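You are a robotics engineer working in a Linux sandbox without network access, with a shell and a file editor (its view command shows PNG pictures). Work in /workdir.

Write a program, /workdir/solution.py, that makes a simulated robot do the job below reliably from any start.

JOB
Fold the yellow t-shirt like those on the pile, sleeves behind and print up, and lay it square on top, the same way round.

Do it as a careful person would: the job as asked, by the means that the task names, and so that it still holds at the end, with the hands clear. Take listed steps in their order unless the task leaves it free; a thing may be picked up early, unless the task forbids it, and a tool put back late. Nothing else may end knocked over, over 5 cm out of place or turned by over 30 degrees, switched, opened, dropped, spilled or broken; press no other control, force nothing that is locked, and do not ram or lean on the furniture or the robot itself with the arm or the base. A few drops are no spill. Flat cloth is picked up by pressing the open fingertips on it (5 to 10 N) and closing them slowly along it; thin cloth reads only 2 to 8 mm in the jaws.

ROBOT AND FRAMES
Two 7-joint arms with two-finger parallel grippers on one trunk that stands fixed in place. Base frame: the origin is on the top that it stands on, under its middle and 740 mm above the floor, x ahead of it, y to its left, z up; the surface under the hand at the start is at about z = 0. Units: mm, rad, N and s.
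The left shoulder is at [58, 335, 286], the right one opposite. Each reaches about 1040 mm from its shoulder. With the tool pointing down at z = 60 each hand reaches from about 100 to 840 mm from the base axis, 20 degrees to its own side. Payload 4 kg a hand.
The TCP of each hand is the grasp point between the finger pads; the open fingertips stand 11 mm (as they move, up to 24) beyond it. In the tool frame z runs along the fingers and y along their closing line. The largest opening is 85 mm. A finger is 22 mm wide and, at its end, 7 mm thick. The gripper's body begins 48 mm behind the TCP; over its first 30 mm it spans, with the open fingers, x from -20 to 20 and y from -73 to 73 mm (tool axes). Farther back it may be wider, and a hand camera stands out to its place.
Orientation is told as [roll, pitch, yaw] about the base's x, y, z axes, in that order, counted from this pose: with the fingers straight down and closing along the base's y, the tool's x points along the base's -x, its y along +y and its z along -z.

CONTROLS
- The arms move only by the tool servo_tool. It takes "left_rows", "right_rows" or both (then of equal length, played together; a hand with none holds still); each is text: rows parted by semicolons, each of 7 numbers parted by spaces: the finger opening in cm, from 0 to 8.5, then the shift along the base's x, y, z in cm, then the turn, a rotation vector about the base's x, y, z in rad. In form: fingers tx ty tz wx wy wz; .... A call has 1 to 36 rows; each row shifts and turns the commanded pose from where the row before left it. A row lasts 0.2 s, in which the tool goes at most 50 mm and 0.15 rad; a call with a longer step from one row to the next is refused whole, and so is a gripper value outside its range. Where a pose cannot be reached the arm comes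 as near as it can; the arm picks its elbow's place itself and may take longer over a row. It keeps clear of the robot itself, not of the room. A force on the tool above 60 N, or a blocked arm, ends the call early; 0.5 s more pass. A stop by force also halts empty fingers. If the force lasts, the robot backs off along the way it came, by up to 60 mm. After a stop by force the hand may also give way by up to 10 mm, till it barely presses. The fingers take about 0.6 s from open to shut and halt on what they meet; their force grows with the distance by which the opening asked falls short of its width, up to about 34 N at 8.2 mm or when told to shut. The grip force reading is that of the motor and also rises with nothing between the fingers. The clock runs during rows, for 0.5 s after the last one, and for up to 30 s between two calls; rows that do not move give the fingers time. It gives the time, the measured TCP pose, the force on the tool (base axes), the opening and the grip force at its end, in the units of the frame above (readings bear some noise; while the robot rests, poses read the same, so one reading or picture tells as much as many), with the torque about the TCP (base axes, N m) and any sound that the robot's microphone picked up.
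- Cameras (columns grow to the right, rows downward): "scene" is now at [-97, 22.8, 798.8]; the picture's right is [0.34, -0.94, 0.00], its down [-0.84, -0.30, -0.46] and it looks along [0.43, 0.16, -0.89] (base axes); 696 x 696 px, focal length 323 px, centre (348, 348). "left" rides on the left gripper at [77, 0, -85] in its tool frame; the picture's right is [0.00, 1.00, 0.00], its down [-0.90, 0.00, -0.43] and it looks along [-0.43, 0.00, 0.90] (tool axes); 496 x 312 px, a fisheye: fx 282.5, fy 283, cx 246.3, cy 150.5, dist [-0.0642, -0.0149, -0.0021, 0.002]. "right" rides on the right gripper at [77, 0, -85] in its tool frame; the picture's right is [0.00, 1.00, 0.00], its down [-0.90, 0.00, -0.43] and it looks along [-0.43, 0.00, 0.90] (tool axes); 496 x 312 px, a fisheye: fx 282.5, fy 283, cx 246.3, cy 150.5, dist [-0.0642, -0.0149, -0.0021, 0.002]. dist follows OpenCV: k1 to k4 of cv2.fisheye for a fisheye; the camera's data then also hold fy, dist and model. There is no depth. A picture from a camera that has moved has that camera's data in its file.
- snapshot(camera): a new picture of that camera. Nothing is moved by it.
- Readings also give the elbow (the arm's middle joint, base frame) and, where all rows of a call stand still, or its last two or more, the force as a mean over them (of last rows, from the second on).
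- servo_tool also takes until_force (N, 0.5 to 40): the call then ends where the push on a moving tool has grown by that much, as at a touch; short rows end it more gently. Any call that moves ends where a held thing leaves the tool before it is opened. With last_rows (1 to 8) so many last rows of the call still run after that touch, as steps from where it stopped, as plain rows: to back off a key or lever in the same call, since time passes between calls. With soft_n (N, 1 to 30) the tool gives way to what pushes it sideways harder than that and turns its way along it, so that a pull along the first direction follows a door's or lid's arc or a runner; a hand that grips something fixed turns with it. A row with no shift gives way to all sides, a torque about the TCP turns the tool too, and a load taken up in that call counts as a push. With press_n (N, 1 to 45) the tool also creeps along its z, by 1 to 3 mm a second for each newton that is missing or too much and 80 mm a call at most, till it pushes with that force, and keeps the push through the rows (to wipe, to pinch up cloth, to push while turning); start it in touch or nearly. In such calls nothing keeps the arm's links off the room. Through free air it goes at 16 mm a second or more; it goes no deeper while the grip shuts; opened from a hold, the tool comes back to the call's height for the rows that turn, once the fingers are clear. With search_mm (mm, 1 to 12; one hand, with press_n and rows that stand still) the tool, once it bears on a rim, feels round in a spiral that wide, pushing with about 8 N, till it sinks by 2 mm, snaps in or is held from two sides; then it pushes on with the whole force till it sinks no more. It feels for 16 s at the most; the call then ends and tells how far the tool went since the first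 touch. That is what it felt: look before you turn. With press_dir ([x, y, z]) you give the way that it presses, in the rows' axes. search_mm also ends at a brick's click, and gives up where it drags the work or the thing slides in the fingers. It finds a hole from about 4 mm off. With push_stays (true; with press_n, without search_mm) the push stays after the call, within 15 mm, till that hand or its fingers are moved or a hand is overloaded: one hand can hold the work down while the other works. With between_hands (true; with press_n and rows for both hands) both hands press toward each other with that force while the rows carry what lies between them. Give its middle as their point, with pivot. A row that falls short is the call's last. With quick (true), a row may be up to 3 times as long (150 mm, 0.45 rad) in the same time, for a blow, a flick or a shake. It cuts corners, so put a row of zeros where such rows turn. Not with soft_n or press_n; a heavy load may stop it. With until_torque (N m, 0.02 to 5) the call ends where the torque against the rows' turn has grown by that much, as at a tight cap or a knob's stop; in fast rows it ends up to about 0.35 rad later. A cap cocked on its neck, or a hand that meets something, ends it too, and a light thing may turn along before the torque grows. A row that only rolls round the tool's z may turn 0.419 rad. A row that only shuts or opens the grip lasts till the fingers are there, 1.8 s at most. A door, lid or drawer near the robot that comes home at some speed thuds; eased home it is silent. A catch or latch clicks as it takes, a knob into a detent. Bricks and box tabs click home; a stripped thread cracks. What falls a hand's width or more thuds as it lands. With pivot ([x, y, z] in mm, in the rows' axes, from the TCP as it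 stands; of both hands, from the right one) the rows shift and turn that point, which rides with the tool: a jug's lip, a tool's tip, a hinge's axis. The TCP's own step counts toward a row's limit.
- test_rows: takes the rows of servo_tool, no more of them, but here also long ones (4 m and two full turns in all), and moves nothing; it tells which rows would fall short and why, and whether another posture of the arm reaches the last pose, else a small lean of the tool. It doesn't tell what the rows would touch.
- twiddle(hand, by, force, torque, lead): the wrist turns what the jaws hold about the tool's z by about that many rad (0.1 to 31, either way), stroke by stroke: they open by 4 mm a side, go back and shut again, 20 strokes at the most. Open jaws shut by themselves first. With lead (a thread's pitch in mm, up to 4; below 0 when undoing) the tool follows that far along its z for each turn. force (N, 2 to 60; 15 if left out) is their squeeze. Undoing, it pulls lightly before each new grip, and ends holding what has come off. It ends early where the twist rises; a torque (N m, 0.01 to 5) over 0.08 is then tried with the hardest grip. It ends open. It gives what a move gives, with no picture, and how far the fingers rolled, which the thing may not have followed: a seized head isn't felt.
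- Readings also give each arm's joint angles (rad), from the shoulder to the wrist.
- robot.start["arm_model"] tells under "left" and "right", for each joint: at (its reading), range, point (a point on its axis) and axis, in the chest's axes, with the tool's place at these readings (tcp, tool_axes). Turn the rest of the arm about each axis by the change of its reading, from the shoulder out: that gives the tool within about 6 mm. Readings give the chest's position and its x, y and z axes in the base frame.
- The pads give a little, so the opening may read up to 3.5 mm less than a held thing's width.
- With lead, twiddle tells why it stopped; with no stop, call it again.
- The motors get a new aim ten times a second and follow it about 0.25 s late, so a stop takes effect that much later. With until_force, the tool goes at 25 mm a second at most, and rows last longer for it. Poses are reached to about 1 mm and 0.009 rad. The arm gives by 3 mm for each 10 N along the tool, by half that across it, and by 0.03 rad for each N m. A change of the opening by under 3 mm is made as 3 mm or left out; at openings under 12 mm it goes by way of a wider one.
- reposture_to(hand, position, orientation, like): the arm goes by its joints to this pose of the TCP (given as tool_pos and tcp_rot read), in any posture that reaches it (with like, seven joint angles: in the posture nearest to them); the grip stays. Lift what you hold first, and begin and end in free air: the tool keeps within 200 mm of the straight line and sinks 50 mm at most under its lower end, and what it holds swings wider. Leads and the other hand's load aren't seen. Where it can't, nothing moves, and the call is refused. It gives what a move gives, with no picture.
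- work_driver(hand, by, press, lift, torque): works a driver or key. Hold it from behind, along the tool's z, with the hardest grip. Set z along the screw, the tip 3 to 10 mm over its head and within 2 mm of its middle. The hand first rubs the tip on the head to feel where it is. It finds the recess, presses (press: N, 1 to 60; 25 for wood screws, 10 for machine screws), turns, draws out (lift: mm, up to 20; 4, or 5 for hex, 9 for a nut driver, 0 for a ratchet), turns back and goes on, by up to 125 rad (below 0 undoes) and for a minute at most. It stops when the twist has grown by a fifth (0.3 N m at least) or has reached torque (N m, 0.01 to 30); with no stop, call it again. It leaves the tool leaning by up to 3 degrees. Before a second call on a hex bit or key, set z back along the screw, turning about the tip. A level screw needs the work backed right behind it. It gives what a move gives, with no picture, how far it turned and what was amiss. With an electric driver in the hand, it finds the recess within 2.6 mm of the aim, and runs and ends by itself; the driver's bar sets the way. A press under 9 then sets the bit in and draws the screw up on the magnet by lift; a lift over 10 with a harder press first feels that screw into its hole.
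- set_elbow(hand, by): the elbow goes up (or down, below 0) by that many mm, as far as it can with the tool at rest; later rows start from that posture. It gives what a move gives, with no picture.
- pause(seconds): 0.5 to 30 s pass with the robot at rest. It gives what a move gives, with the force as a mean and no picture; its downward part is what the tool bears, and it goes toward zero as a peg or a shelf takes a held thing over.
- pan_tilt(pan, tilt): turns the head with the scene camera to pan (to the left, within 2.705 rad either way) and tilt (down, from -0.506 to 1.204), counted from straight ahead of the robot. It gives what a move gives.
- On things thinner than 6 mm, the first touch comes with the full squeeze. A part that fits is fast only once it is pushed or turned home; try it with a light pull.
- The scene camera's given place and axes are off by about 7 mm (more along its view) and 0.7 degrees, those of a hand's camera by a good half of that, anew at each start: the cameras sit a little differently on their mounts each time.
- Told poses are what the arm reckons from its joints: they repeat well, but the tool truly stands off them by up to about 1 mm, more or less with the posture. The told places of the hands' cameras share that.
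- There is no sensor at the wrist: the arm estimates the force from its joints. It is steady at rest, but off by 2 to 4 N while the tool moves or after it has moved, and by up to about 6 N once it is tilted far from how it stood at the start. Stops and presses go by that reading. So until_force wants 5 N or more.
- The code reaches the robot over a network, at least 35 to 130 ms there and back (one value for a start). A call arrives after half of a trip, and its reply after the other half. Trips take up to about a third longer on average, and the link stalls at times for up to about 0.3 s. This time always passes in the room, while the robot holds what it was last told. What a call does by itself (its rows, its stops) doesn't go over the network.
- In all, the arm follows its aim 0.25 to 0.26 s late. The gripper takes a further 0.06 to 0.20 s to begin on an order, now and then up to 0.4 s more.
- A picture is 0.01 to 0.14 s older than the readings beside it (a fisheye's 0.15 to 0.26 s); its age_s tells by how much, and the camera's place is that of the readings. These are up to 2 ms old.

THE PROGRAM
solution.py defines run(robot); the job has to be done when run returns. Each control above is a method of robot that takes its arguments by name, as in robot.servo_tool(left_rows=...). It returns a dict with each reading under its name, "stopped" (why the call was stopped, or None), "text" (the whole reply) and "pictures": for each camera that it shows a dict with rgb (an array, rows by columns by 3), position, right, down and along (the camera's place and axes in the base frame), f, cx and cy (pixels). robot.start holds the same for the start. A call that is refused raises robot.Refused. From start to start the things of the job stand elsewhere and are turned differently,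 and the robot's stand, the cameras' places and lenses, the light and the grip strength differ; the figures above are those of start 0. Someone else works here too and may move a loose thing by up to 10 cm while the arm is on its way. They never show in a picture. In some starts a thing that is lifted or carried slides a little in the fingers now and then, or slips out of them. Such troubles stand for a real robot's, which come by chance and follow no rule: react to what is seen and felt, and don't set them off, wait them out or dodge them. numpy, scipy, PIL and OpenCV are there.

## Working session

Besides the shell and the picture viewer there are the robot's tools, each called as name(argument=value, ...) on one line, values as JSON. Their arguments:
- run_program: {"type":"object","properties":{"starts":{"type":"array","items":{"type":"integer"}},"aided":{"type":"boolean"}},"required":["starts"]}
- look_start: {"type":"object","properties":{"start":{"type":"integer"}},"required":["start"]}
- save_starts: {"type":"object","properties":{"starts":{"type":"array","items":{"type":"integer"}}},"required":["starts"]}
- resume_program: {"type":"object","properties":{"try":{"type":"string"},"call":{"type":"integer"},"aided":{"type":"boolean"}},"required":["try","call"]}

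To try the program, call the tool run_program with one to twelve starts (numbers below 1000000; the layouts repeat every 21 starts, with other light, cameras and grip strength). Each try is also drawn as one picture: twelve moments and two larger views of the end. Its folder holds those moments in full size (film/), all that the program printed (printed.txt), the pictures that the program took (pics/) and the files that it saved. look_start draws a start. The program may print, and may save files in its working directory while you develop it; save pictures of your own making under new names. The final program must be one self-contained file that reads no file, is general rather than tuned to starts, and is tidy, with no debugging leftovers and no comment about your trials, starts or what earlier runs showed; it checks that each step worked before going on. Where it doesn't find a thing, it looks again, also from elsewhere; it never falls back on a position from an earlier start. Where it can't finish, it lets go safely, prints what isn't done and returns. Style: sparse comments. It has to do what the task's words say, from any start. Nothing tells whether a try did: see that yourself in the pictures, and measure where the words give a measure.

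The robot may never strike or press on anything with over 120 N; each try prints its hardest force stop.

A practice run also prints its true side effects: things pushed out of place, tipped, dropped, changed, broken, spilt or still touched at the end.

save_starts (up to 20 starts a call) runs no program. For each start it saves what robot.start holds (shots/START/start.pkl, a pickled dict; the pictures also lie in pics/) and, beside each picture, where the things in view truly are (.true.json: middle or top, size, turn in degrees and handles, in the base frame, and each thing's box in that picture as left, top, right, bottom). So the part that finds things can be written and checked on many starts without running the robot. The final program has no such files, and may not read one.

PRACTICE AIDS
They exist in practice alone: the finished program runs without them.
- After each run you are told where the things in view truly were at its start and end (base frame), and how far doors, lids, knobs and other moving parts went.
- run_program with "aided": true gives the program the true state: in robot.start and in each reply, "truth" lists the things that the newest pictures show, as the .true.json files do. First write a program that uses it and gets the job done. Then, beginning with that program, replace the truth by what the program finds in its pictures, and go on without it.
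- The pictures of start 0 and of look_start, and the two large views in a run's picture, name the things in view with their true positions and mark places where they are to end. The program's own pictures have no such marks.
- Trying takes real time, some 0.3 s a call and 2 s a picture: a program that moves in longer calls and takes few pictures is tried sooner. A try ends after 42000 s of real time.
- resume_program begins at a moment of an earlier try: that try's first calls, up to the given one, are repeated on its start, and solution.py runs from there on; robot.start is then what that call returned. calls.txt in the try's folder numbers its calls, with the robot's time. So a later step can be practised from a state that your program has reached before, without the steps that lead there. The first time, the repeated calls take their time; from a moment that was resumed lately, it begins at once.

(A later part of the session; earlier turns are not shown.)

```bash
cd /workdir && cat src/c_arms.py
```

```text
# ---------------------------------------------------------------- moving the arms

# A path is an array of poses with two more columns: how firmly the jaws are to stay level, and the stage.
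FIRM, STAGE = 7, 8
APPROACH, DOWN, PINCH, CARRY, RELEASE, RETURN = range(6)
LEANS = grid(np.arange(-1.25, 1.3, 0.125), np.arange(-1.25, 1.3, 0.125))
LEANS = LEANS[norm(LEANS) < 1.26]
LEAN_STEPS = norm(LEANS[:, None] - LEANS) ** 2
NIP_OPENING = 38.0
UNSAFE = 1e5


def node(p, stage, firm=0.0):
    return np.r_[p[:7], firm, stage]


def refined(paths):
    """The paths of the hands with nodes put in between, the same number for each."""
    counts = np.max([np.ceil(norm(np.diff(p[:, :3], axis=0)) / 94) for p in paths.values()], 0)
    stages = next(iter(paths.values()))[1:, STAGE]
    free = (stages == APPROACH) | (stages == RETURN)
    counts = np.maximum(counts, np.where(free, 4, 1)).astype(int)
    result = {}
    for hand, path in paths.items():
        nodes, base = [path[:1]], SHOULDER[hand][:2]
        for a, b, count, skirt in zip(path, path[1:], counts, free):
            leg = np.linspace(a, b, count + 1)[1:]
            leg[:, STAGE] = b[STAGE]
            leg[:-1, FIRM] = min(a[FIRM], b[FIRM])
            if skirt:
                least = min(270, norm(a[:2] - base), norm(b[:2] - base))
                out = leg[:, :2] - base
                leg[:, :2] = base + unit(out) * np.maximum(norm(out), least)[:, None]
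            nodes.append(leg)
        result[hand] = np.vstack(nodes)
    return result


class Track:
    """One hand's path, with what each lean of the tool would cost at each node."""

    def __init__(self, room, hand, path, extra=0.0, sway=np.zeros((1, 3))):
        self.room, self.hand, self.path, self.extra = room, hand, path, extra
        self.poses = np.repeat(path[:, None, :7], len(LEANS), 1).astype(np.float32)
        # In a pinch both fingertips have to bear, so the tool leans only about the jaws' closing line.
        closing = perp(way(path[:, None, 3])) * np.isin(path[:, STAGE], (DOWN, PINCH))[:, None, None]
        tipped = dot(LEANS - path[:, None, 4:6], closing)
        self.poses[..., 4:6] = LEANS - closing * tipped[..., None]
        self.balls = arm_balls(hand, self.poses, sway[:, None]).astype(np.float32)
        self.cost = self.node_costs(self.poses, self.balls) + over(np.abs(tipped) - 0.09, 0.05)
        for end in (0, -1):
            self.cost[end] = np.where(np.arange(len(LEANS)) == norm(LEANS - path[end, 4:6]).argmin(), 0, 1e4)
        self.bound = self.rating(self.cost.min(1))

    def node_costs(self, poses, balls):
        off = poses[..., 4:6] - self.path[:, None, 4:6]
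        tipped = dot(off, perp(way(self.path[:, None, 3])))
        return self.room.pose_cost(self.hand, poses, balls) + 1.5 * norm(off) ** 2 + self.path[:, FIRM, None] * tipped ** 2

    def rating(self, costs):
        return self.extra + costs.max() + 0.1 * costs.sum()

    def solve(self, others=None):
        """The cheapest smooth run of leans clear of the other arm's balls, as (path, balls, cost)."""
        cost = self.cost
        if others is not None:
            clash = clash_cost(self.balls, others[:, None].astype(np.float32), BALL_RADII)
            cost = cost + np.vstack([0 * clash[:1], clash[1:]])
        steps = norm(np.diff(self.path[:, :3], axis=0))
        total, came_from = cost[0], []
        for step, here in zip(steps, cost[1:]):
            through = total + LEAN_STEPS * 900 / (step + 4)
            came_from.append(through.argmin(1))
            total = through.min(1) + here
        picks = [total.argmin()]
        for back in came_from[::-1]:
            picks.append(back[picks[-1]])
        index = np.arange(len(cost)), np.array(picks[::-1])
        path = self.path.copy()
        path[1:-1, 4:6] = self.poses[index][1:-1, 4:6]
        x, y, _ = tool_axes(path)
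        path[1:-1, 2] += (10 * np.abs(x[:, 2]) + (path[:, 6] / 2 + 4) * np.abs(y[:, 2]))[1:-1]
        return path, self.balls[index], self.rating(cost[index])

    def judge(self, path, balls, others, strain):
        """The cost of a solved path with the arm as it will really stand."""
        costs = self.node_costs(path[:, None], balls[:, None])[:, 0] + clash_cost(balls, others, BALL_RADII) + strain
        intrusion = self.room.intrusion(balls)
        return self.rating(costs[1:]) + UNSAFE * (intrusion[1:].max() > max(10, intrusion[0]))


class Arms:
    def __init__(self, robot):
        self.robot, self.reading = robot, robot.start
        self.opening = {hand: min(self.reading[hand + "_width"], 85.0) for hand in HANDS}
        self.room = self.home = None
        self.mount, self.chains = {}, {}
        for hand in HANDS:
            self.chains[hand] = Chain(robot.start["arm_model"][hand], robot.start["chest position"])
            camera, p = robot.start["pictures"][hand], self.pose(hand)
            axes = np.array(tool_axes(p))
            self.mount[hand] = dict(camera, position=axes @ (camera["position"] - p[:3]),
                                    **{name: axes @ camera[name] for name in ("right", "down", "along")})

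    def pose(self, hand):
        turn = Rotation.from_euler("xyz", self.reading[hand + "_tcp_rot"])
        z = turn.apply(-UP)
        lean = unit(z[:2]) * np.arccos(np.clip(-z[2], -1, 1))
        tip = np.array(self.reading[hand + "_tool_pos"]) + TIP * z
        yaw = heading((Rotation.from_rotvec([-lean[1], lean[0], 0]) * turn).apply([-1, 0, 0]))
        wound = azimuth(hand, tip) + self.joints(hand)[6] * SENSE[hand]
        return pose(tip, tip[2], wound + wrap(yaw - wound), self.opening[hand], lean)

    def joints(self, hand):
        return np.array(self.reading[hand + "_joint angles"], float)

    def balls(self, hand):
        p = self.pose(hand)
        return arm_balls(hand, p, self.reading[hand + "_elbow"] - arm_balls(hand, p)[ELBOW])

    def holds(self, hand, least=0.8):
        return self.opening[hand] < 20 and self.reading[hand + "_width"] > least

    def picture(self, name, reply=None):
        """A camera's picture, with the parts of the robot that may hide things in it."""
        camera = (reply or self.robot.snapshot(camera=name))["pictures"][name]
        parts = [MAST]
        for hand in HANDS:
            chain = np.vstack([np.c_[self.balls(hand), BALL_RADII], (*SHOULDER[hand][:2], 20, 45)])
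            if hand != name:
                p = self.pose(hand)
                _, y, z = tool_axes(p)
                parts.append([(*(p[:3] - back * z + side * y), 24) for back in (25, 60) for side in (-48, 48)])
            parts.append(along_line(chain[ELBOW if hand == name else 0:], 35))
        return dict(camera, rgb=balanced(camera["rgb"]), robot=np.vstack(parts))

    def rows(self, paths, step, turn):
        """Rows of servo_tool that lead from the present poses through the paths."""
        def between(poses):
            x, y, z = tool_axes(poses)
            turns = Rotation.from_matrix(np.stack([x, y, z], -1))
            return np.c_[poses[1:, 6] / 10, np.diff(poses[:, :3] - TIP * z, axis=0) / 10,
                         (turns[1:] * turns[:-1].inv()).as_rotvec()]

        paths = {hand: np.vstack([self.pose(hand), path[:, :7]]) for hand, path in paths.items()}
        rows = {hand: [] for hand in paths}
        for i in range(len(next(iter(paths.values()))) - 1):
            count = 1 + int(max(abs(path[i + 1, 3] - path[i, 3]) for path in paths.values()) / 2)
            while True:
                legs = {hand: between(np.linspace(path[i], path[i + 1], count + 1)) for hand, path in paths.items()}
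                if all(norm(leg[:, 1:4]).max() * 10 <= step and norm(leg[:, 4:]).max() <= turn
                       for leg in legs.values()):
                    break
                count += 1
            for hand, leg in legs.items():
                leg[:, 0] = paths[hand][i + 1, 6] / 10
                rows[hand].extend(leg)
        return rows

    @staticmethod
    def as_text(rows):
        return {hand + "_rows": "; ".join(" ".join(f"{v:.4f}" for v in row) for row in hand_rows)
                for hand, hand_rows in rows.items()}

    def play(self, rows, **options):
        """Returns why the arms stopped early, or None."""
        for first in range(0, len(next(iter(rows.values()))), 36):
            part = {hand: hand_rows[first:first + 36] for hand, hand_rows in rows.items()}
            self.reading = self.robot.servo_tool(**self.as_text(part), **options)
            if self.reading["stopped"]:
                for hand in rows:
                    if f"{hand} hand" in self.reading["stopped"] and "something outside" in self.reading["stopped"]:
                        self.room.widen_margin(self.balls(hand))
                return self.reading["stopped"]
            self.opening.update({hand: hand_rows[-1][0] * 10 for hand, hand_rows in part.items()})
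        return None

    def follow(self, paths, quick=False, slack=10.0):
        """Moves through the paths; returns why the hands did not arrive, or None."""
        for _ in range(2):
            stopped = (self.play(self.rows(paths, 125, 0.42), quick=True) if quick
                       else self.play(self.rows(paths, 48, 0.145)))
            if stopped:
                return stopped
            if all(norm(self.pose(hand)[:3] - path[-1, :3]) < slack for hand, path in paths.items()):
                return None
            paths, quick = self.still_ahead(paths), False
        return "a hand fell short"

    def still_ahead(self, paths):
        gaps = sum(norm(path[:, :3] - self.pose(hand)[:3]) for hand, path in paths.items())
        first = min(gaps.argmin() + 1, len(gaps) - 1)
        return {hand: path[first:] for hand, path in paths.items()}

    def in_reach(self, paths):
        paths = {hand: path[path[:, STAGE] < RETURN][1:] for hand, path in paths.items()}
        count = len(next(iter(paths.values())))
        keep = np.unique(np.linspace(0, count - 1, min(count, 33)).round().astype(int))
        rows = self.rows({hand: path[keep] for hand, path in paths.items()}, 1000, 3)
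        try:
            return "fall short" not in self.robot.test_rows(**self.as_text(rows))["text"]
        except self.robot.Refused:
            return True

    def fitted(self, tracks):
        """The leans of the tracks fitted to each other, as (cost, paths)."""
        if len(tracks) == 1:
            (hand, track), = tracks.items()
            path, _, cost = track.solve(self.balls(OTHER[hand])[None])
            return cost, {hand: path}
        balls = {hand: track.solve()[1] for hand, track in tracks.items()}
        # The first pass yields only half of the way, so that both hands share the dodging.
        balls["left"] = (balls["left"] + tracks["left"].solve(balls["right"])[1]) / 2
        paths, costs = {}, {}
        for hand in ("right", "left", "right"):
            paths[hand], balls[hand], costs[hand] = tracks[hand].solve(balls[OTHER[hand]])
        return sum(costs.values()), paths

    def joined(self, tracks):
        """The best paths for the tracks, as (cost, paths), allowing for how the elbows will sway on them."""
        plans = []
        for _ in range(3):
            hoped, paths = self.fitted(tracks)
            balls, sway, strain = {hand: self.balls(hand) for hand in HANDS}, {}, {}
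            for hand, path in paths.items():
                elbows, strain[hand] = self.chains[hand].course(self.joints(hand), path)
                sway[hand] = elbows - arm_balls(hand, path)[:, ELBOW]
                balls[hand] = arm_balls(hand, path, sway[hand])
            cost = sum(tracks[hand].judge(path, balls[hand], balls[OTHER[hand]], strain[hand])
                       for hand, path in paths.items())
            plans.append((cost, paths))
            if cost < hoped + 4:
                break
            tracks = {hand: Track(self.room, hand, track.path, track.extra, sway[hand]) for hand, track in tracks.items()}
        return min(plans, key=lambda plan: plan[0])

    def move(self, goals, bearable=UNSAFE):
        """A move through free air; returns why the hands did not arrive, or None."""
        paths = refined({hand: np.array([node(self.pose(hand), APPROACH), node(goal, APPROACH)])
                         for hand, goal in goals.items()})
        cost, paths = self.joined({hand: Track(self.room, hand, path) for hand, path in paths.items()})
        if cost >= bearable:
            return "the way is not clear"
        return self.follow({hand: path[1:] for hand, path in paths.items()}, quick=True)

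    def straighten(self, hand):
        """Brings a swayed elbow back over the line from the shoulder to the wrist."""
        p, joints = self.pose(hand), self.joints(hand)
        balls = arm_balls(hand, p)
        if abs(joints[2]) < 0.3 or self.room.intrusion(balls) > 0:
            return
        out = azimuth(hand, balls[WRIST])
        tilt = np.arcsin(dot(balls[ELBOW, :2] - SHOULDER[hand][:2], way(out)) / UPPER_ARM)
        like = [SENSE[hand] * out, tilt, 0, joints[3], 0, joints[5], SENSE[hand] * (p[3] - out)]
        with contextlib.suppress(self.robot.Refused):
            self.reading = self.robot.reposture_to(hand=hand, position=list(self.reading[hand + "_tool_pos"]),
                                                   orientation=list(self.reading[hand + "_tcp_rot"]),
                                                   like=[float(angle) for angle in like])

    def settle_in(self, room):
        """Chooses for each hand a place to wait, as far out to its own side as the room allows."""
        self.room, self.home = room, {}
        for hand in HANDS:
            angles = np.arange(-1.4, 1.45, 0.1)
            poses = np.array([pose(SHOULDER[hand][:2] + 390 * way(a), 200, a, 85) for a in angles])
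            balls = arm_balls(hand, poses)
            cost = room.pose_cost(hand, poses, balls) + over(room.intrusion(balls) + 40, 15)
            self.home[hand] = poses[np.argmin(cost + np.abs(angles + 0.7 * SENSE[hand]))]

    def go_home(self):
        low = {hand: self.pose(hand)[None] + np.eye(7)[2] * 90 for hand in HANDS if self.pose(hand)[2] < 80}
        if low:
            self.follow(low)
        for hands in (HANDS, HANDS[:1], HANDS[1:], HANDS[:1]):
            away = {hand: self.home[hand] for hand in hands if norm(self.pose(hand)[:4] - self.home[hand][:4]) > 12}
            if away:
                self.move(away)
            for hand in hands:
                self.straighten(hand)

    def let_go(self):
        """Sets down what the hands hold, well within the table, and takes them clear."""
        holding = [hand for hand in HANDS if self.holds(hand)]
        if holding and self.pose(holding[0])[2] > 130:
            if len(holding) == 1:
                self.move({OTHER[holding[0]]: self.home[OTHER[holding[0]]]})
            middle, xy = np.mean([self.pose(hand)[:2] for hand in holding], 0), self.room.map.xy
            cost = self.room.heap_cost + (norm(xy - middle) / 200) ** 2
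            shift = np.r_[xy.reshape(-1, 2)[cost.argmin()] - middle, np.zeros(5)]
            self.move({hand: self.pose(hand) + shift for hand in holding})
            self.move({hand: pose(self.pose(hand), 110, self.pose(hand)[3], 0, self.pose(hand)[4:6]) for hand in holding})
        closed = [hand for hand in HANDS if self.opening[hand] < 20]
        if closed:
            self.play({hand: [[5, 0, 0, 0, 0, 0, 0]] * 4 for hand in closed})
        self.go_home()


class Grip:
    """A pinch across the cloth's edge: one finger outside it, the other on the cloth. Strictness is the cost of a skew."""

    def __init__(self, edge, out, depth=28.0, z=0.0, strictness=2.0, tip=0.0):
        self.edge, self.out, self.z, self.strictness, self.tip = np.asarray(edge, float), unit(out), z, strictness, tip
        self.at = self.edge - self.out * depth


def errand_tracks(arms, errand):
    """For each hand of {hand: (grip, route)} the best ways to turn its jaws; a route's yaws count from the pinch."""
    paths = {}
    for hand, (grip, route) in errand.items():
        over_it = pose(grip.at + grip.out * NIP_OPENING / 2, grip.z + 90, 0, NIP_OPENING)
        on_it = pose(over_it, grip.z + 7, 0, NIP_OPENING, -grip.out * grip.tip)
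        paths[hand] = np.array([node(arms.pose(hand), APPROACH), node(over_it, APPROACH, 5), node(on_it, DOWN),
                                node(pose(grip.at, grip.z + 4, 0, 0, on_it[4:6]), PINCH), *route, node(arms.home[hand], RETURN)])
    paths, tracks = refined(paths), {}
    for hand, path in paths.items():
        grip, stage = errand[hand][0], path[:, STAGE]
        reached, leaving = np.argmax(stage == DOWN) - 1, np.argmax(stage == RETURN) - 1
        tracks[hand] = []
        for skew, half_turns in itertools.product((0, -0.35, 0.35, -0.75, 0.75, -1.15, 1.15, -1.57, 1.57), range(-2, 3)):
            extra = grip.strictness * (abs(skew) + skew ** 2)
            if len(tracks[hand]) == 4 and extra > tracks[hand][2].bound:
                break
            turned = path.copy()
            turned[reached:leaving + 1, 3] += heading(perp(grip.out)) + half_turns * np.pi + skew
            turned[:reached + 1, 3] = np.linspace(path[0, 3], turned[reached, 3], reached + 1)
            turned[leaving:, 3] = np.linspace(turned[leaving, 3], path[-1, 3], len(path) - leaving)
            wound = np.abs(turned[:, 3] - azimuth(hand, turned)).max()
            if wound < 3.0:
                turned[reached:reached + 2, :2] = grip.at + way(heading(grip.out) + skew) * NIP_OPENING / 2
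                tracks[hand].append(Track(arms.room, hand, turned, extra + 0.05 * wound))
                tracks[hand] = sorted(tracks[hand], key=lambda track: track.bound)[:4]
    return tracks


def choose_plan(arms, errands, good=12.0, bearable=150.0):
    """The paths for the best of (cost, errand) that the robot says it can follow, and that errand."""
    plans = []
    for extra, errand in errands:
        tracks, best = errand_tracks(arms, errand), np.inf
        for picked in sorted(itertools.product(*tracks.values()), key=lambda p: sum(t.bound for t in p))[:6]:
            if sum(track.bound for track in picked) < min(best, bearable):
                cost, paths = arms.joined(dict(zip(tracks, picked)))
                best = min(best, cost)
                if cost < good and arms.in_reach(paths):
                    return paths, errand
                if cost < good:
                    best = np.inf
                elif cost < bearable:
                    plans.append((extra + cost, paths, errand))
    for _, paths, errand in sorted(plans, key=lambda plan: plan[0])[:12]:
        if arms.in_reach(paths):
            return paths, errand
    return None, None


def pinch(arms, open_at, shut_at):
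    """Presses the open fingers down and shuts them, the inner one staying in place; a hand that gets too little goes deeper."""
    hands, opening = list(open_at), NIP_OPENING
    for _ in range(3):
        rows = {}
        for hand in hands:
            shift = unit(shut_at[hand][:2] - open_at[hand][:2]) * opening / 120
            rows[hand] = [[opening / 10, 0, 0, 0, 0, 0, 0]] * 4
            rows[hand] += [[opening / 60 * left, *shift, 0, 0, 0, 0] for left in range(5, -1, -1)]
        trouble = arms.play(rows, press_n=10, press_dir=[0, 0, -1])
        hands = [hand for hand in hands if not arms.holds(hand, 1.85)]
        if trouble or not hands or opening > NIP_OPENING + 15:
            break
        opening, again = opening + 10, {}
        for hand in hands:
            deeper = open_at[hand][:7].copy()
            deeper[:2] += unit(shut_at[hand][:2] - deeper[:2]) * (opening - NIP_OPENING) * 0.4
            again[hand] = np.array([arms.pose(hand) + np.eye(7)[2] * 8, deeper + np.eye(7)[2] * 25, deeper])
            again[hand][:, 6] = 25, opening, opening
        arms.follow(again, slack=14)
    if trouble or not all(arms.holds(hand) for hand in open_at):
        raise Setback(trouble or "the pinch came up empty")


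def carry_out(arms, paths):
    """Pinches the cloth, takes it along the paths and lets go of it."""
    def part(*stages):
        return {hand: path[1:][np.isin(path[1:, STAGE], stages)] for hand, path in paths.items()}

    trouble = arms.follow(part(APPROACH), quick=True) or arms.follow(part(DOWN), slack=14)
    if trouble:
        raise Setback(trouble)
    pinch(arms, *({hand: path[-1] for hand, path in part(stage).items()} for stage in (DOWN, PINCH)))
    trouble = arms.follow(part(CARRY))
    if not trouble and not all(arms.holds(hand) for hand in paths):
        trouble = "the cloth slipped out"
    trouble = trouble or arms.follow(part(RELEASE))
    if trouble:
        raise Setback(trouble)
    arms.follow(part(RETURN), quick=True)
    arms.go_home()


# ---------------------------------------------------------------- routes

def release(xy, z, turn, out, lean=(0.0, 0.0), stroke=36.0):
    """Opens the jaws and strokes the pinched edge down flat on the way out."""
    return [node(pose(xy + out * 6, z + 2, turn, 24, lean), RELEASE, 3),
            node(pose(xy + out * 12, z + 3, turn, 24, lean), RELEASE, 3),
            node(pose(xy + out * stroke, z + 10, turn, 24, lean), RELEASE, 1),
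            node(pose(xy + out * stroke, z + 90, turn, 24), RELEASE)]


def fold_route(grip, end, z):
    """Takes a pinched edge over in an arc."""
    middle, half = (grip.at + end) / 2, (grip.at - end) / 2
    route = [node(pose(middle + half * np.cos(a), 4 + 0.8 * norm(half) * np.sin(a) + (z - 4) * a / np.pi, 0,
                       0, unit(half) * 0.25 * a / np.pi), CARRY, 2) for a in np.linspace(0, np.pi, 7)[1:]]
    return route + release(end, z, 0, -unit(half), unit(half) * 0.25)


def haul_errand(grips, sides, lift_over, target, length, floor=0.0, drag=45.0, stroke=36.0):
    """Lifts the cloth till it hangs, and draws it out so that it trails from the target along its v."""
    start = np.mean([grip.at for grip in grips.values()], 0)
    turn = 0.0
    if len(grips) == 2:
        bar = grips["left"].at - grips["right"].at
        turn = wrap(heading(target.u * sides["left"]) - np.pi / 2) - wrap(heading(bar) - np.pi / 2)
    top, touch = length + max(floor + 35, 45), target(0, length + drag)
    base = max(grip.z for grip in grips.values())
    steps = [(start + (lift_over - start) * 0.2, base + 0.3 * length, 0), (lift_over, top, 0)]
    count = 1 + int(abs(turn) / 0.45)
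    steps += [(lift_over + (touch - lift_over) * k / count, top, turn * k / count) for k in range(1, count + 1)]
    steps += [(touch - target.v * 12, floor + length - 12, turn), (target(0, 40), floor + 32, turn),
              (target.origin, floor + 10, turn)]
    errand = {}
    for hand, grip in grips.items():
        arm = grip.at - start
        route = [node(pose(centre + norm(arm) * way(heading(arm) + angle), z, angle), CARRY) for centre, z, angle in steps]
        route[-1][FIRM] = 3
        errand[hand] = grip, route + release(route[-1][:2], floor + 8, turn, -target.v, stroke=stroke)
    return errand
```

```bash
cd /workdir && cat src/d_cloth.py
```

```text
# ---------------------------------------------------------------- the shirt

class Cloth:
    """The loose shirt as seen from above."""

    def __init__(self, view, mask):
        self.view, self.mask = view, mask
        self.gap = view.distance(mask)
        self.points = view.xy[mask][::5].astype(float)
        self.centre = self.points.mean(0)
        self.face_up = (view.blue() & mask).sum() * view.step ** 2 > 400
        contour = max(cv2.findContours(mask.astype(np.uint8), cv2.RETR_EXTERNAL, cv2.CHAIN_APPROX_NONE)[0], key=len)
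        contour = contour[::1 if cv2.contourArea(contour, True) > 0 else -1, 0] * view.step + view.low
        contour = ndimage.gaussian_filter1d(contour, 2, axis=0, mode="wrap")
        self.rim = along_line(np.vstack([contour, contour[:1]]), 3)
        ahead, behind = np.roll(self.rim, -9, 0) - self.rim, self.rim - np.roll(self.rim, 9, 0)
        self.bend = wrap(heading(ahead) - heading(behind))
        self.out = -perp(unit(unit(ahead) + unit(behind)))
        peaks = self.bend == ndimage.maximum_filter1d(self.bend, 17, mode="wrap")
        self.corners = np.flatnonzero(peaks & (self.bend > 0.5))

    def stretch(self, first, last):
        """The outline from one index to another, anticlockwise."""
        return self.rim[(first + np.arange((last - first) % len(self.rim) + 1)) % len(self.rim)]

    def slimness(self, corner, radius):
        """Near 1 for a narrow tip that sticks out, near 0 on a straight edge."""
        inside = (norm(self.points - self.rim[corner]) < radius).sum() * 5 * self.view.step ** 2
        return 1 - 2 * inside / (np.pi * radius ** 2)

    def reach(self, frame, u=None, v=None, side=1, width=8.0):
        """How far the cloth goes to one side along the line with this u, or with this v."""
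        uv = frame.local(self.points)
        across, along = (uv[:, 0] - u, uv[:, 1]) if v is None else (uv[:, 1] - v, uv[:, 0])
        along = side * along[np.abs(across) < width]
        if len(along) < 10:
            raise Setback("the shirt is not where it should be")
        return side * np.partition(along, -3)[-3]

    def fit(self, frame, marks):
        """The frame moved so that these (u, v) lie on the outline, and how far off each of them is."""
        middle = marks.mean(0)

        def moved(x):
            turned = Frame((0, 0), frame.angle + x[2] / 200)
            return Frame(frame(*middle) + x[:2] - turned(*middle), turned.angle)

        def misses(x):
            return self.view.read(self.gap, moved(x).world(marks)).astype(float)

        x = optimize.least_squares(misses, np.zeros(3), lambda at: optimize.approx_fprime(at, misses, 0.7),
                                   loss="soft_l1", f_scale=5).x
        return moved(x), misses(x)

    def hem(self):
        """The frame at the middle of the hem and the hem's width, if both its corners show."""
        found = []
        for first, last in itertools.permutations(self.corners, 2):
            a, b = self.rim[first], self.rim[last]
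            width, inward = norm(b - a), perp(unit(b - a))
            if not 265 < width < 335 or np.abs(dot(self.stretch(first, last) - a, inward)).max() > 18:
                continue
            sides = [self.rim[(corner + step * 35) % len(self.rim)] - self.rim[corner]
                     for corner, step in ((first, -1), (last, 1))]
            square = min(dot(side, inward) / 105 for side in sides)
            if square > 0.82:
                found.append((square - abs(width - 305) / 200, Frame((a + b) / 2, heading(inward)), width))
        return max(found, key=lambda hem: hem[0])[1:] if found else None

    def flat_frame(self, hem):
        """The shirt's frame if it lies spread out, else None."""
        frame, misses = self.fit(hem, outline_marks(HALF_WIDTH, HALF_WIDTH))
        uv = frame.local(self.points)
        sleeves = [self.reach(frame, v=300, side=side, width=35) * side for side in (-1, 1)]
        lengths = np.array([self.reach(frame, u=u, side=-1) for u in (-120, 0, 120)])
        stray = np.abs(uv[uv[:, 1] < 200, 0]).max() - HALF_WIDTH
        flat = np.abs(misses).max() < 14 and stray < 20 and min(sleeves) > 168 and np.abs(lengths + 5).max() < 18
        return frame if flat else None

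    def strip_frame(self, frame):
        """The frame moved onto the middle line between two long creases."""
        heights = np.arange(40, 390, 40)
        for _ in range(2):
            slope, offset = np.polyfit(heights, self.sides(frame, heights).mean(0), 1)
            frame = Frame(frame(offset, 0), frame.angle + np.arctan(slope))
        return Frame(frame(0, np.median(self.ends(frame)[1]) - LENGTH + 3), frame.angle)

    def sides(self, frame, heights):
        """The u of the outline at these v, for the lower side and for the upper one."""
        return np.array([[self.reach(frame, v=v, side=side) for v in heights] for side in (-1, 1)])

    def ends(self, frame, middle=0.0):
        """The v of the outline near the middle, for the lower end and for the upper one."""
        return np.array([[self.reach(frame, u=middle + u, side=side) for u in (-50, 0, 50)] for side in (-1, 1)])


def outline_marks(minus, plus):
    """Points of the sides, shoulders and collar that show while the shirt spans u from -minus to plus."""
    top = along_line(HALF_OUTLINE[5:], 10)
    marks = []
    for side, span in ((-1, minus), (1, plus)):
        half = [(u, v) for u, v in top if u < span - 18]
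        if span == HALF_WIDTH:
            half += [(HALF_WIDTH + v / 52, v) for v in np.arange(45, 230, 15)]
        marks.append(np.array(half) * (side, 1))
    return np.vstack(marks)


# ---------------------------------------------------------------- choosing where to lay the shirt

HEM_LINE, SLEEVE_LINE, HEM_GOAL, CORNER_U = 80.0, 86.0, 408.0, 62.0
HALF_FOLD = 227.0


class Layout:
    """Quick estimates of how well the hands can work at places, for many places at once."""

    def __init__(self, room):
        self.room = room
        cells = room.map.xy[1::3, 1::3]
        near = room.beyond_edge(cells).max(-1) < 180
        leans = LEANS[(np.round(LEANS / 0.125) % 2 == 0).all(1)]
        self.tables = {}
        for hand, z in itertools.product(HANDS, (10, 440)):
            poses = np.zeros((near.sum(), len(leans), 7), np.float32)
            poses[..., :2], poses[..., 2], poses[..., 4:6] = cells[near][:, None], z, leans
            poses[..., 3] = azimuth(hand, poses)
            balls = arm_balls(hand, poses).astype(np.float32)
            balls[..., CAMERA, :] = balls[..., 5:6, :]
            table = np.full(near.shape, 60.0)
            cost = room.pose_cost(hand, poses, balls) + (4 if z < 100 else 1) * norm(leans) ** 2
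            table[near] = np.minimum(cost.min(1), 60)
            table = cv2.GaussianBlur(cv2.resize(table, room.map.quality.shape[::-1]), (0, 0), 1.3)
            self.tables[hand, z < 100] = table + 0.3 * ((norm(room.map.xy - SHOULDER[hand][:2]) - 450) / 150) ** 2
        places = grid(*(np.arange(low, high, 20) for low, high in zip(room.low, room.high)))
        places = places[room.lookup(np.minimum(self.tables["left", True], self.tables["right", True]), places) < 8]
        places = places[room.beyond_edge(places).max(-1) < 0]
        angles = heading(room.normals[0]) + np.arange(24) * np.pi / 12
        self.spots = Frame(np.repeat(places, len(angles), 0), np.tile(angles, len(places)))

    def hand_cost(self, hand, xy, low=True):
        return self.room.lookup(self.tables[hand, low], xy)

    def pinch_cost(self, *places):
        return sum(self.room.lookup(self.room.pinch_cost, xy) for xy in places)

    def cloth_cost(self, frames, outline):
        outline = np.asarray(outline, float)
        rim = along_line(np.vstack([outline, outline[:1]]), 45)
        inner = (rim[::3] + outline.mean(0)) / 2
        return sum(self.room.lookup(self.room.cloth_cost, frames(u, v)) for u, v in np.vstack([rim, inner]))

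    def pair_cost(self, left, right, low=True):
        a, b = SHOULDER["left"][:2], SHOULDER["right"][:2]
        gap = np.minimum(gap_to_segment(left, b, right), gap_to_segment(right, a, left))
        crossed = ((dot(perp(left - a), b - a) * dot(perp(left - a), right - a) < 0)
                   & (dot(perp(right - b), a - b) * dot(perp(right - b), left - b) < 0))
        return (self.hand_cost("left", left, low) + self.hand_cost("right", right, low)
                + over(135 - np.where(crossed, -30, gap), 28))

    def either_way(self, first, second):
        """Costs of two runs of places with the left hand on the first, and with it on the second."""
        return np.array([sum(map(self.pair_cost, a, b)) for a, b in ((first, second), (second, first))])

    def folding_cost(self, f):
        """Of folding a shirt that lies face down in this frame, and of taking it to the pile."""
        cost = 0.0
        for s in (-1, 1):
            cost = cost + self.pinch_cost(f(s * 145, 25), f(s * 195, 295))
            cost = cost + self.either_way([f(s * 135, 25), f(s * 40, 25)], [f(s * 190, 295), f(-s * 10, 295)]).min(0)
        cost = cost + self.either_way(*[[f(s * CORNER_U, 20), f(s * CORNER_U, HEM_GOAL)] for s in (-1, 1)]).min(0)
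        there = self.either_way(*[[self.room.pile(s * CORNER_U, v) for v in (-60, 140)] for s in (1, -1)])
        here = self.either_way(*[[f(s * CORNER_U, HALF_FOLD + 20)] for s in (-1, 1)])
        return cost + np.minimum(*(2 * a + b for a, b in zip(here, there - there.min())))

    def lay_cost(self, sides, half, length):
        """Of drawing the cloth out at each spot, with the hands on these sides of it."""
        f = self.spots
        cost = self.room.lookup(self.room.fall_cost, f(0, length + 45)) * (1.0 if len(sides) == 1 else 0.15)
        for v, low in ((-20, True), (length + 45, False)):
            places = {hand: f(side * half, v) for hand, side in sides.items()}
            cost = cost + (self.pair_cost(places["left"], places["right"], low) if len(sides) == 2
                           else sum(self.hand_cost(hand, xy, low) for hand, xy in places.items()))
        return cost

    def best_spots(self, cost, count):
        cost = cost.copy()
        for _ in range(count):
            best = cost.argmin()
            yield cost[best], self.spots[best]
            cost[(norm(self.spots.origin - self.spots.origin[best]) < 50)
                 & (np.abs(wrap(self.spots.angle - self.spots.angle[best])) < 0.3)] = np.inf
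```

```bash
cd /workdir && cat src/e_job.py
```

```text
# ---------------------------------------------------------------- the job

class Job:
    def __init__(self, robot):
        self.arms = Arms(robot)
        self.scenes = [self.arms.picture("scene", robot.start)]
        self.scene_shift = np.zeros(3)
        self.room = Room(self.scenes)
        self.arms.settle_in(self.room)
        self.layout = None
        self.random = np.random.default_rng(0)
        self.round = self.hem_tries = 0
        self.let_go_at, self.spoilt = [], []

    # ------------------------------------------------------------ looking

    def scene(self):
        picture = self.arms.picture("scene")
        return dict(picture, position=picture["position"] + self.scene_shift)

    def viewpoints(self, points, lacking, need, height, taken):
        """Hand poses that show the most of these points, best first."""
        options = []
        aim = points.mean(0)
        for hand in HANDS:
            x, y, turn, lean = grid(np.arange(-280, 281, 70), np.arange(-280, 281, 70),
                                    np.arange(-1.2, 1.3, 0.6), np.arange(-0.25, 1, 0.25)).T
            tips = aim + np.c_[x, y]
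            out = azimuth(hand, tips)
            poses = np.c_[lifted(tips, height - 115), out + turn, way(out) * lean[:, None], np.full(len(x), 85)]
            balls = arm_balls(hand, poses)
            cost = self.room.pose_cost(hand, poses, balls) + clash_cost(
                balls, arm_balls(OTHER[hand], self.arms.home[OTHER[hand]]), BALL_RADII)
            poses, cost = poses[cost < 3], cost[cost < 3]
            axes, mount = np.stack(tool_axes(poses), 1)[:, None], self.arms.mount[hand]
            camera = dict(mount, **{name: mount[name] @ axes for name in ("right", "down", "along")},
                          position=poses[:, None, :3] + mount["position"] @ axes)
            spots = lifted(points, 10)
            shown = sharpness(camera, spots) * in_sight(camera, *project(camera, spots))
            gain = ((shown > need * 1.1) + 0.4 * np.minimum(shown / need, 1.6)) @ lacking / lacking.sum()
            score = gain - 0.04 * cost - 0.05 * np.abs(poses[:, 3] - azimuth(hand, poses))
            for earlier_hand, earlier in taken:
                score -= 0.25 / len(taken) * (np.minimum(np.abs(poses[:, 3] - earlier[3]), 1)
                                              if earlier_hand == hand else 1.2)
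                score -= (earlier_hand == hand) * (norm(poses[:, :2] - earlier[:2]) < 50)
            options += [(score[i], hand, poses[i]) for i in np.argsort(-score)[:3]]
        return [option[1:] for option in sorted(options, key=lambda option: -option[0])]

    def survey(self, wanted, z, height, most=5):
        """A top view in which the hands' cameras show the places that wanted(view) asks for."""
        view = TopView(self.room.low, self.room.high, z, 1.25)
        view.behind_pile = np.zeros(view.quality.shape, bool)

        def add(camera, weight):
            fresh = view.add(camera, weight)
            if self.room.pile is not None:
                foot, eye = self.room.pile_outline(9), camera["position"]
                top = eye[:2] + (foot - eye[:2]) * (eye[2] - z) / (eye[2] - self.room.pile_top)
                view.behind_pile[fresh] = view.hull([*foot, *top])[fresh]

        self.arms.go_home()
        add(self.scene(), 0.2)
        need, taken = 170 / height, []
        while len(taken) < most:
            points = wanted(view)
            points = points[::1 + len(points) // 250]
            quality = view.read(view.quality, points)
            lacking = (quality < need * 0.9) + 3 * (quality < 0.01)
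            if lacking.mean() < 0.04:
                break
            for hand, goal in self.viewpoints(points[lacking > 0], lacking[lacking > 0], need, height, taken):
                if taken and taken[-1][0] != hand:
                    self.arms.go_home()
                if not self.arms.move({hand: goal}, 20):
                    break
            else:
                break
            taken.append((hand, goal))
            add(self.arms.picture(hand), 1)
        self.arms.go_home()
        return view

    def table_points(self, view):
        points = view.xy[::32, ::32].reshape(-1, 2)
        return points[self.room.beyond_edge(points).max(-1) < 0]

    def shirt_mask(self, view):
        cloth = view.garments() & ~view.behind_pile
        cloth = cv2.morphologyEx(cloth.astype(np.uint8), cv2.MORPH_OPEN, disc(4 / view.step))
        parts = pieces(cloth & (self.room.beyond_edge(view.xy).max(-1) < 60), 5000 / view.step ** 2)
        return ndimage.binary_fill_holes(parts[0]) if parts else None

    def see_shirt(self, height, z=4.0):
        def wanted(view):
            mask = self.shirt_mask(view)
            if mask is None:
                return self.table_points(view)
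            points = view.xy[::14, ::14][(view.grown(mask, 20) & ~view.behind_pile)[::14, ::14]]
            posts = np.array([MAST[0, :2], *(shoulder[:2] for shoulder in SHOULDER.values())])
            return points[norm(points[:, None] - posts).min(1) > 72]

        view = self.survey(wanted, z, height, 4)
        mask = self.shirt_mask(view)
        if mask is None:
            raise Setback("the shirt is not in sight")
        return Cloth(view, mask)

    def see_pile(self):
        """Finds the pile, or finds it anew in case it was moved."""
        known = self.room.pile

        def packs(view):
            return [pack for pack in find_packs(view) if pack[0] > 0.35
                    and (known is None or norm(pack[1].origin - known.origin) < 160)]

        def wanted(view):
            frame = next((pack[1] for pack in packs(view)), known)
            if frame is None:
                yellow = view.grown(view.yellow(), 40)[::16, ::16]
                return np.vstack([view.xy[::16, ::16][yellow], self.table_points(view)[::3]])
            return frame.world(grid(np.arange(-105, 106, 30), np.arange(-90, 161, 25)))

        view = self.survey(wanted, 2 * PACK_HEIGHT, 370, 3 if known else 6)
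        found = packs(view)
        if found:
            self.room.note_pile(found[0][1], 2 * PACK_HEIGHT)
        return view if found else None

    def watch_pile(self):
        """Looks closely at the pile unless the scene camera shows it where it was."""
        place = self.room.pile.origin
        view = TopView(place - 260, place + 260, self.room.pile_top, 2)
        view.add(self.scene())
        if not any(norm(frame.origin - place) < 14 for _, frame, _ in find_packs(view)):
            self.see_pile()

    def take_bearings(self):
        """Finds the pile, and charts the room again with the scene camera set right by the hands' cameras."""
        close = self.see_pile() or self.see_pile()
        if close is None:
            raise Stuck("no pile of folded shirts is in sight")
        self.scenes.append(self.scene())
        far = TopView(self.room.low, self.room.high, close.z, close.step)
        for picture in self.scenes:
            far.add(picture)
        weight = ((close.quality > 0.2) & (far.quality > 0))[::2, ::2].astype(np.float32)
        near_yellow, far_yellow = (view.yellow()[::2, ::2].astype(np.float32) * 2 - 1 for view in (close, far))
        fits = cv2.matchTemplate(far_yellow * (far.quality > 0)[::2, ::2], (near_yellow * weight)[16:-16, 16:-16], cv2.TM_CCORR)
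        self.scene_shift[:2] = (16 - np.array(cv2.minMaxLoc(fits)[3])) * 2 * close.step
        room = Room([dict(picture, position=picture["position"] + self.scene_shift) for picture in self.scenes])
        room.note_pile(self.room.pile, self.room.pile_top)
        self.room, self.layout = room, Layout(room)
        self.arms.settle_in(room)

    # ------------------------------------------------------------ spreading

    def act(self, groups):
        """Carries out the best errand of the first group that has one within reach."""
        self.arms.go_home()
        for errands in groups:
            paths, errand = choose_plan(self.arms, errands)
            if paths is not None:
                self.let_go_at = [route[-4][:2] for _, route in errand.values()]
                return carry_out(self.arms, paths)
        raise Setback("the hands cannot get at the shirt")

    def lay_options(self, grips, length, future, sides=None):
        """Ways to lift the cloth by these grips and draw it out, as (cost, grips by hand, sides, spot)."""
        options = []
        half = norm(grips[0].at - grips[-1].at) / 2
        for hands in itertools.permutations(HANDS, len(grips)):
            held = dict(zip(hands, grips))
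            pick = (self.layout.pair_cost(held["left"].at, held["right"].at) if len(grips) == 2
                    else self.layout.hand_cost(hands[0], grips[0].at))
            for signs in [sides] if sides else [(1, -1), (-1, 1)][:len(grips)]:
                placed = dict(zip(hands, signs))
                cost = pick + future + self.layout.lay_cost(placed, half, length)
                options += [(c, held, placed, spot) for c, spot in self.layout.best_spots(cost, 3)]
        return sorted(options, key=lambda option: option[0])[:6]

    def hauls(self, cloth, options, length):
        for cost, held, sides, spot in options:
            if cost < 150:
                bar = np.mean([grip.at for grip in held.values()], 0)
                yield cost, haul_errand(held, sides, (bar + cloth.centre) / 2, spot, length)

    def both_ways(self, a, b):
        """Cost for places that are to be pinched next, with either hand at either of them."""
        ways = self.layout.either_way([a], [b])
        return self.layout.pinch_cost(a, b) + ways.min(0) + 0.6 * np.minimum(ways.max(0), 15)

    def tosses(self, cloth):
        """Groups of errands that open the shirt up by two of its corners, or else by one."""
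        layout, f, rim = self.layout, self.layout.spots, cloth.rim
        grips = {i: Grip(rim[i], cloth.out[i], 26) for i in cloth.corners}
        merit = {i: cloth.slimness(i, 120) - 0.002 * layout.pinch_cost(grip.at)
                 + self.random.normal() * 0.02 * max(self.round - 3, 0) for i, grip in grips.items()}
        old = {i: any(norm(rim[i] - place) < 70 for place in self.let_go_at) for i in grips}
        tip = {i: merit[i] + cloth.slimness(i, 60) for i in grips}
        pairs = [(norm(rim[a] - rim[b]) / 125 + tip[a] + tip[b] - 4 * (old[a] and old[b]), a, b)
                 for a, b in itertools.combinations(grips, 2) if norm(rim[a] - rim[b]) > 310]
        for _, a, b in sorted(pairs, reverse=True)[:3]:
            half = norm(rim[a] - rim[b]) / 2
            future = (layout.cloth_cost(f, [(half, -25), (165, 320), (-165, 320), (-half, -25)])
                      + self.both_ways(f(-140, 285), f(140, 285)))
            yield self.hauls(cloth, self.lay_options([grips[a], grips[b]], 340, future), 340)
        future = (layout.cloth_cost(f, [(35, -30), (115, 260), (70, 450), (-70, 450), (-115, 260), (-35, -30)])
                  + layout.pinch_cost(f(0, -10), f(0, 430))
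                  + sum(layout.either_way([f(0, 0)], [f(u, 410)]).min(0) for u in (-50, 50)))
        for i in sorted(grips, key=lambda i: 0.5 * old[i] - merit[i] - norm(rim[i] - cloth.centre) / 600)[:5]:
            yield self.hauls(cloth, self.lay_options([grips[i]], 450, future), 450)

    def hem_lays(self, cloth, hem, width):
        """Groups of errands that lay the shirt flat and face down for folding, or else let the hands change sides."""
        layout, f, length = self.layout, self.layout.spots, LENGTH - 24
        grips = [Grip(hem(u, cloth.reach(hem, u=u, side=-1)), -hem.v, 26, strictness=4)
                 for u in np.array([1, -1]) * (width / 2 - 16)]
        half = norm(grips[0].at - grips[1].at) / 2
        lying, again = layout.cloth_cost(f, OUTLINE - (0, 20)), self.both_ways(f(-half, 0), f(half, 0))
        future = lying + layout.folding_cost(Frame(f(0, -20), f.angle)) + 0.3 * again
        for spoilt in self.spoilt:
            future = future + 40 * ((norm(f.origin - spoilt.origin) < 60) & (np.abs(wrap(f.angle - spoilt.angle)) < 0.4))
        options = self.lay_options(grips, length, future, (-1, 1) if cloth.face_up else (1, -1))
        ideal = min((future + layout.lay_cost(dict(zip(HANDS, signs)), half, length)).min()
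                    for signs in ((1, -1), (-1, 1)))
        self.hem_tries += 1
        if options[0][0] < 1.3 * ideal + 16:
            yield self.hauls(cloth, options, length)
        yield self.hauls(cloth, self.lay_options(grips, length, lying + 2 * again), length)

    def spread(self, cloth):
        """The shirt's frame if it is ready for folding; else takes a step toward that."""
        hem = cloth.hem()
        frame = hem and cloth.flat_frame(hem[0])
        if frame:
            self.hem_tries = 0
            if not cloth.face_up and self.can_fold(cloth, frame):
                return frame
        if hem and self.hem_tries < 3:
            return self.act(itertools.chain(self.hem_lays(cloth, *hem), self.tosses(cloth)))
        self.hem_tries = 0
        return self.act(self.tosses(cloth))

    # ------------------------------------------------------------ folding

    def folds(self, moves, z):
        """Errands that take each (grip, end) over with one hand."""
        errands = []
        for hands in itertools.permutations(HANDS):
            errand = {hand: (grip, fold_route(grip, end, z)) for hand, (grip, end) in zip(hands, moves)}
            errands.append((self.layout.pair_cost(errand["left"][0].at, errand["right"][0].at), errand))
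        return sorted(errands, key=lambda errand: errand[0])

    def side_folds(self, cloth, frame, side):
        moves = []
        for v, line in ((cloth.reach(frame, u=side * 135, side=-1) + 20, HEM_LINE), (305, SLEEVE_LINE)):
            grip = Grip(frame(cloth.reach(frame, v=v, side=side), v), frame.u * side, strictness=4)
            moves.append((grip, frame(2 * side * line - frame.local(grip.at)[0], v)))
        return self.folds(moves, 10)

    def half_folds(self, cloth, frame):
        moves = []
        for side in (-1, 1):
            u = cloth.reach(frame, v=45, side=side) - side * 20
            grip = Grip(frame(u, cloth.reach(frame, u=u, side=-1)), -frame.v, strictness=6)
            moves.append((grip, frame(u, HEM_GOAL)))
        return self.folds(moves, 16)

    def stackings(self, packet, frame):
        """Errands that take the packet by its fold, turn it over and draw it onto the pile."""
        pile, floor = self.room.pile, self.room.pile_top
        low, high = np.median(packet.sides(frame, (265, 285, 305)), 1)
        middle, half = (low + high) / 2, (high - low) / 2 - 22
        fold = np.median(packet.ends(frame, middle)[0])
        grips = [Grip(frame(u, packet.reach(frame, u=u, side=-1)), -frame.v, strictness=10)
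                 for u in (middle - half, middle + half)]
        length = LENGTH - fold + 16
        target = Frame(pile(0, (PACK_FOLD + PACK_TOP - length) / 2 + 24), pile.angle)
        errands = []
        for hands in itertools.permutations(HANDS):
            held, sides = dict(zip(hands, grips)), dict(zip(hands, (1, -1)))
            cost = (self.layout.pair_cost(held["left"].at, held["right"].at)
                    + self.layout.pair_cost(*(target(sides[hand] * half, 0) for hand in HANDS)))
            errands.append((cost, haul_errand(held, sides, frame(middle, 390), target, length - 18, floor, 14, 26)))
        return sorted(errands, key=lambda errand: errand[0])

    def can_fold(self, cloth, frame):
        """Whether the hands can do all that is to follow with the shirt lying here."""
        def strip(low):
            corners = [(-HEM_LINE, low), (HEM_LINE, low), (SLEEVE_LINE, 420), (-SLEEVE_LINE, 420)]
            return Cloth(cloth.view, cloth.view.polygon(frame.world(corners)))

        steps = [self.side_folds(cloth, frame, -1), self.side_folds(cloth, frame, 1),
                 self.half_folds(strip(0), frame), self.stackings(strip(HALF_FOLD), frame)]
        if all(choose_plan(self.arms, errands, 60, 90)[0] is not None for errands in steps):
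            return True
        self.spoilt.append(Frame(frame(0, 20), frame.angle))
        return False

    @staticmethod
    def check_crease(cloth, frame, side):
        heights = np.arange(40, 390, 40)
        misses = side * cloth.sides(frame, heights)[int(side > 0)] - np.interp(heights, (20, 305), (HEM_LINE, SLEEVE_LINE))
        if np.sort(np.abs(misses))[-2] > 17:
            raise Setback("a side did not fold straight")

    def fold(self, cloth, frame):
        """Folds the sides and then the lower half onto the back; returns the packet and its frame."""
        self.act([self.side_folds(cloth, frame, -1)])
        cloth = self.see_shirt(450)
        frame, _ = cloth.fit(frame, outline_marks(SLEEVE_LINE, HALF_WIDTH))
        self.check_crease(cloth, frame, -1)
        self.act([self.side_folds(cloth, frame, 1)])
        cloth = self.see_shirt(450)
        frame = cloth.strip_frame(frame)
        self.check_crease(cloth, frame, 1)
        self.act([self.half_folds(cloth, frame)])
        packet = self.see_shirt(400, 10)
        if np.abs(packet.ends(frame)[0] - HALF_FOLD).max() > 22:
            raise Setback("the lower half did not fold straight")
        return packet, frame

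    # ------------------------------------------------------------ stacking

    def faults(self, before):
        """By how much the shirt on the pile is out of place and how far any of it sticks out, and its frame."""
        pile = self.room.pile
        around = pile.world(grid(np.arange(-120, 121, 30), np.arange(-100, 171, 30)))
        view = self.survey(lambda _: around, self.room.pile_top + 14, 380, 3)
        packs = [pack for pack in find_packs(view) if norm(pack[1].origin - pile.origin) < 120]
        if not packs:
            return np.inf, np.inf, None
        own = packs[0][1]
        rim = Cloth(view, view.footprint(own.origin)).rim
        uv = own.local(rim[before.read(before.distance(before.footprint(pile.origin)), rim) > 5])
        beyond = np.abs(uv - (0, 28)) - (PACK_HALF_WIDTH, 114)
        corners = own.world([(u, v) for u in (-90, 90) for v in (-86, 138)])
        astray = np.abs(np.abs(pile.local(corners) - (0, 36)) - (90, 112)).max()
        return astray, beyond.max(initial=0), own

    def take_off(self, place):
        """Takes the shirt from the pile back to the table."""
        layout, f, pile = self.layout, self.layout.spots, self.room.pile
        future = layout.cloth_cost(f, [(35, -30), (115, 260), (70, 450), (-70, 450), (-115, 260), (-35, -30)])
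        grips = [Grip(place(u, v), place.v, 0, self.room.pile_top) for u, v in ((60, 110), (-60, 110), (0, 40))]
        self.act(((cost, haul_errand(held, sides, pile(0, 36), spot, 450))
                  for cost, held, sides, spot in self.lay_options([grip], 450, future)) for grip in grips)

    def stack(self, packet, frame):
        """Lays the packet on the pile; returns whether it lies there neatly."""
        before = self.see_pile()
        if before is None:
            raise Setback("the pile is not in sight")
        self.on_pile = True
        self.act([self.stackings(packet, frame)])
        astray, sticking_out, _ = self.faults(before)
        return astray < 20 and sticking_out < 14

    def do(self):
        self.take_bearings()
        trouble = "the shirt would not lie flat"
        for self.round in range(ROUNDS):
            try:
                self.watch_pile()
                cloth = self.see_shirt(420)
                frame = self.spread(cloth)
                if frame is not None:
                    self.stack(*self.fold(cloth, frame))
                    return
            except Setback as setback:
                trouble = str(setback)
                self.arms.let_go()
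        raise Stuck(trouble)


ROUNDS = 14


def run(robot):
    job = None
    try:
        job = Job(robot)
        job.do()
    except (Stuck, robot.Refused) as reason:
        if job is not None:
            job.arms.let_go()
        print(f"The shirt is not folded and on the pile: {reason}")
```

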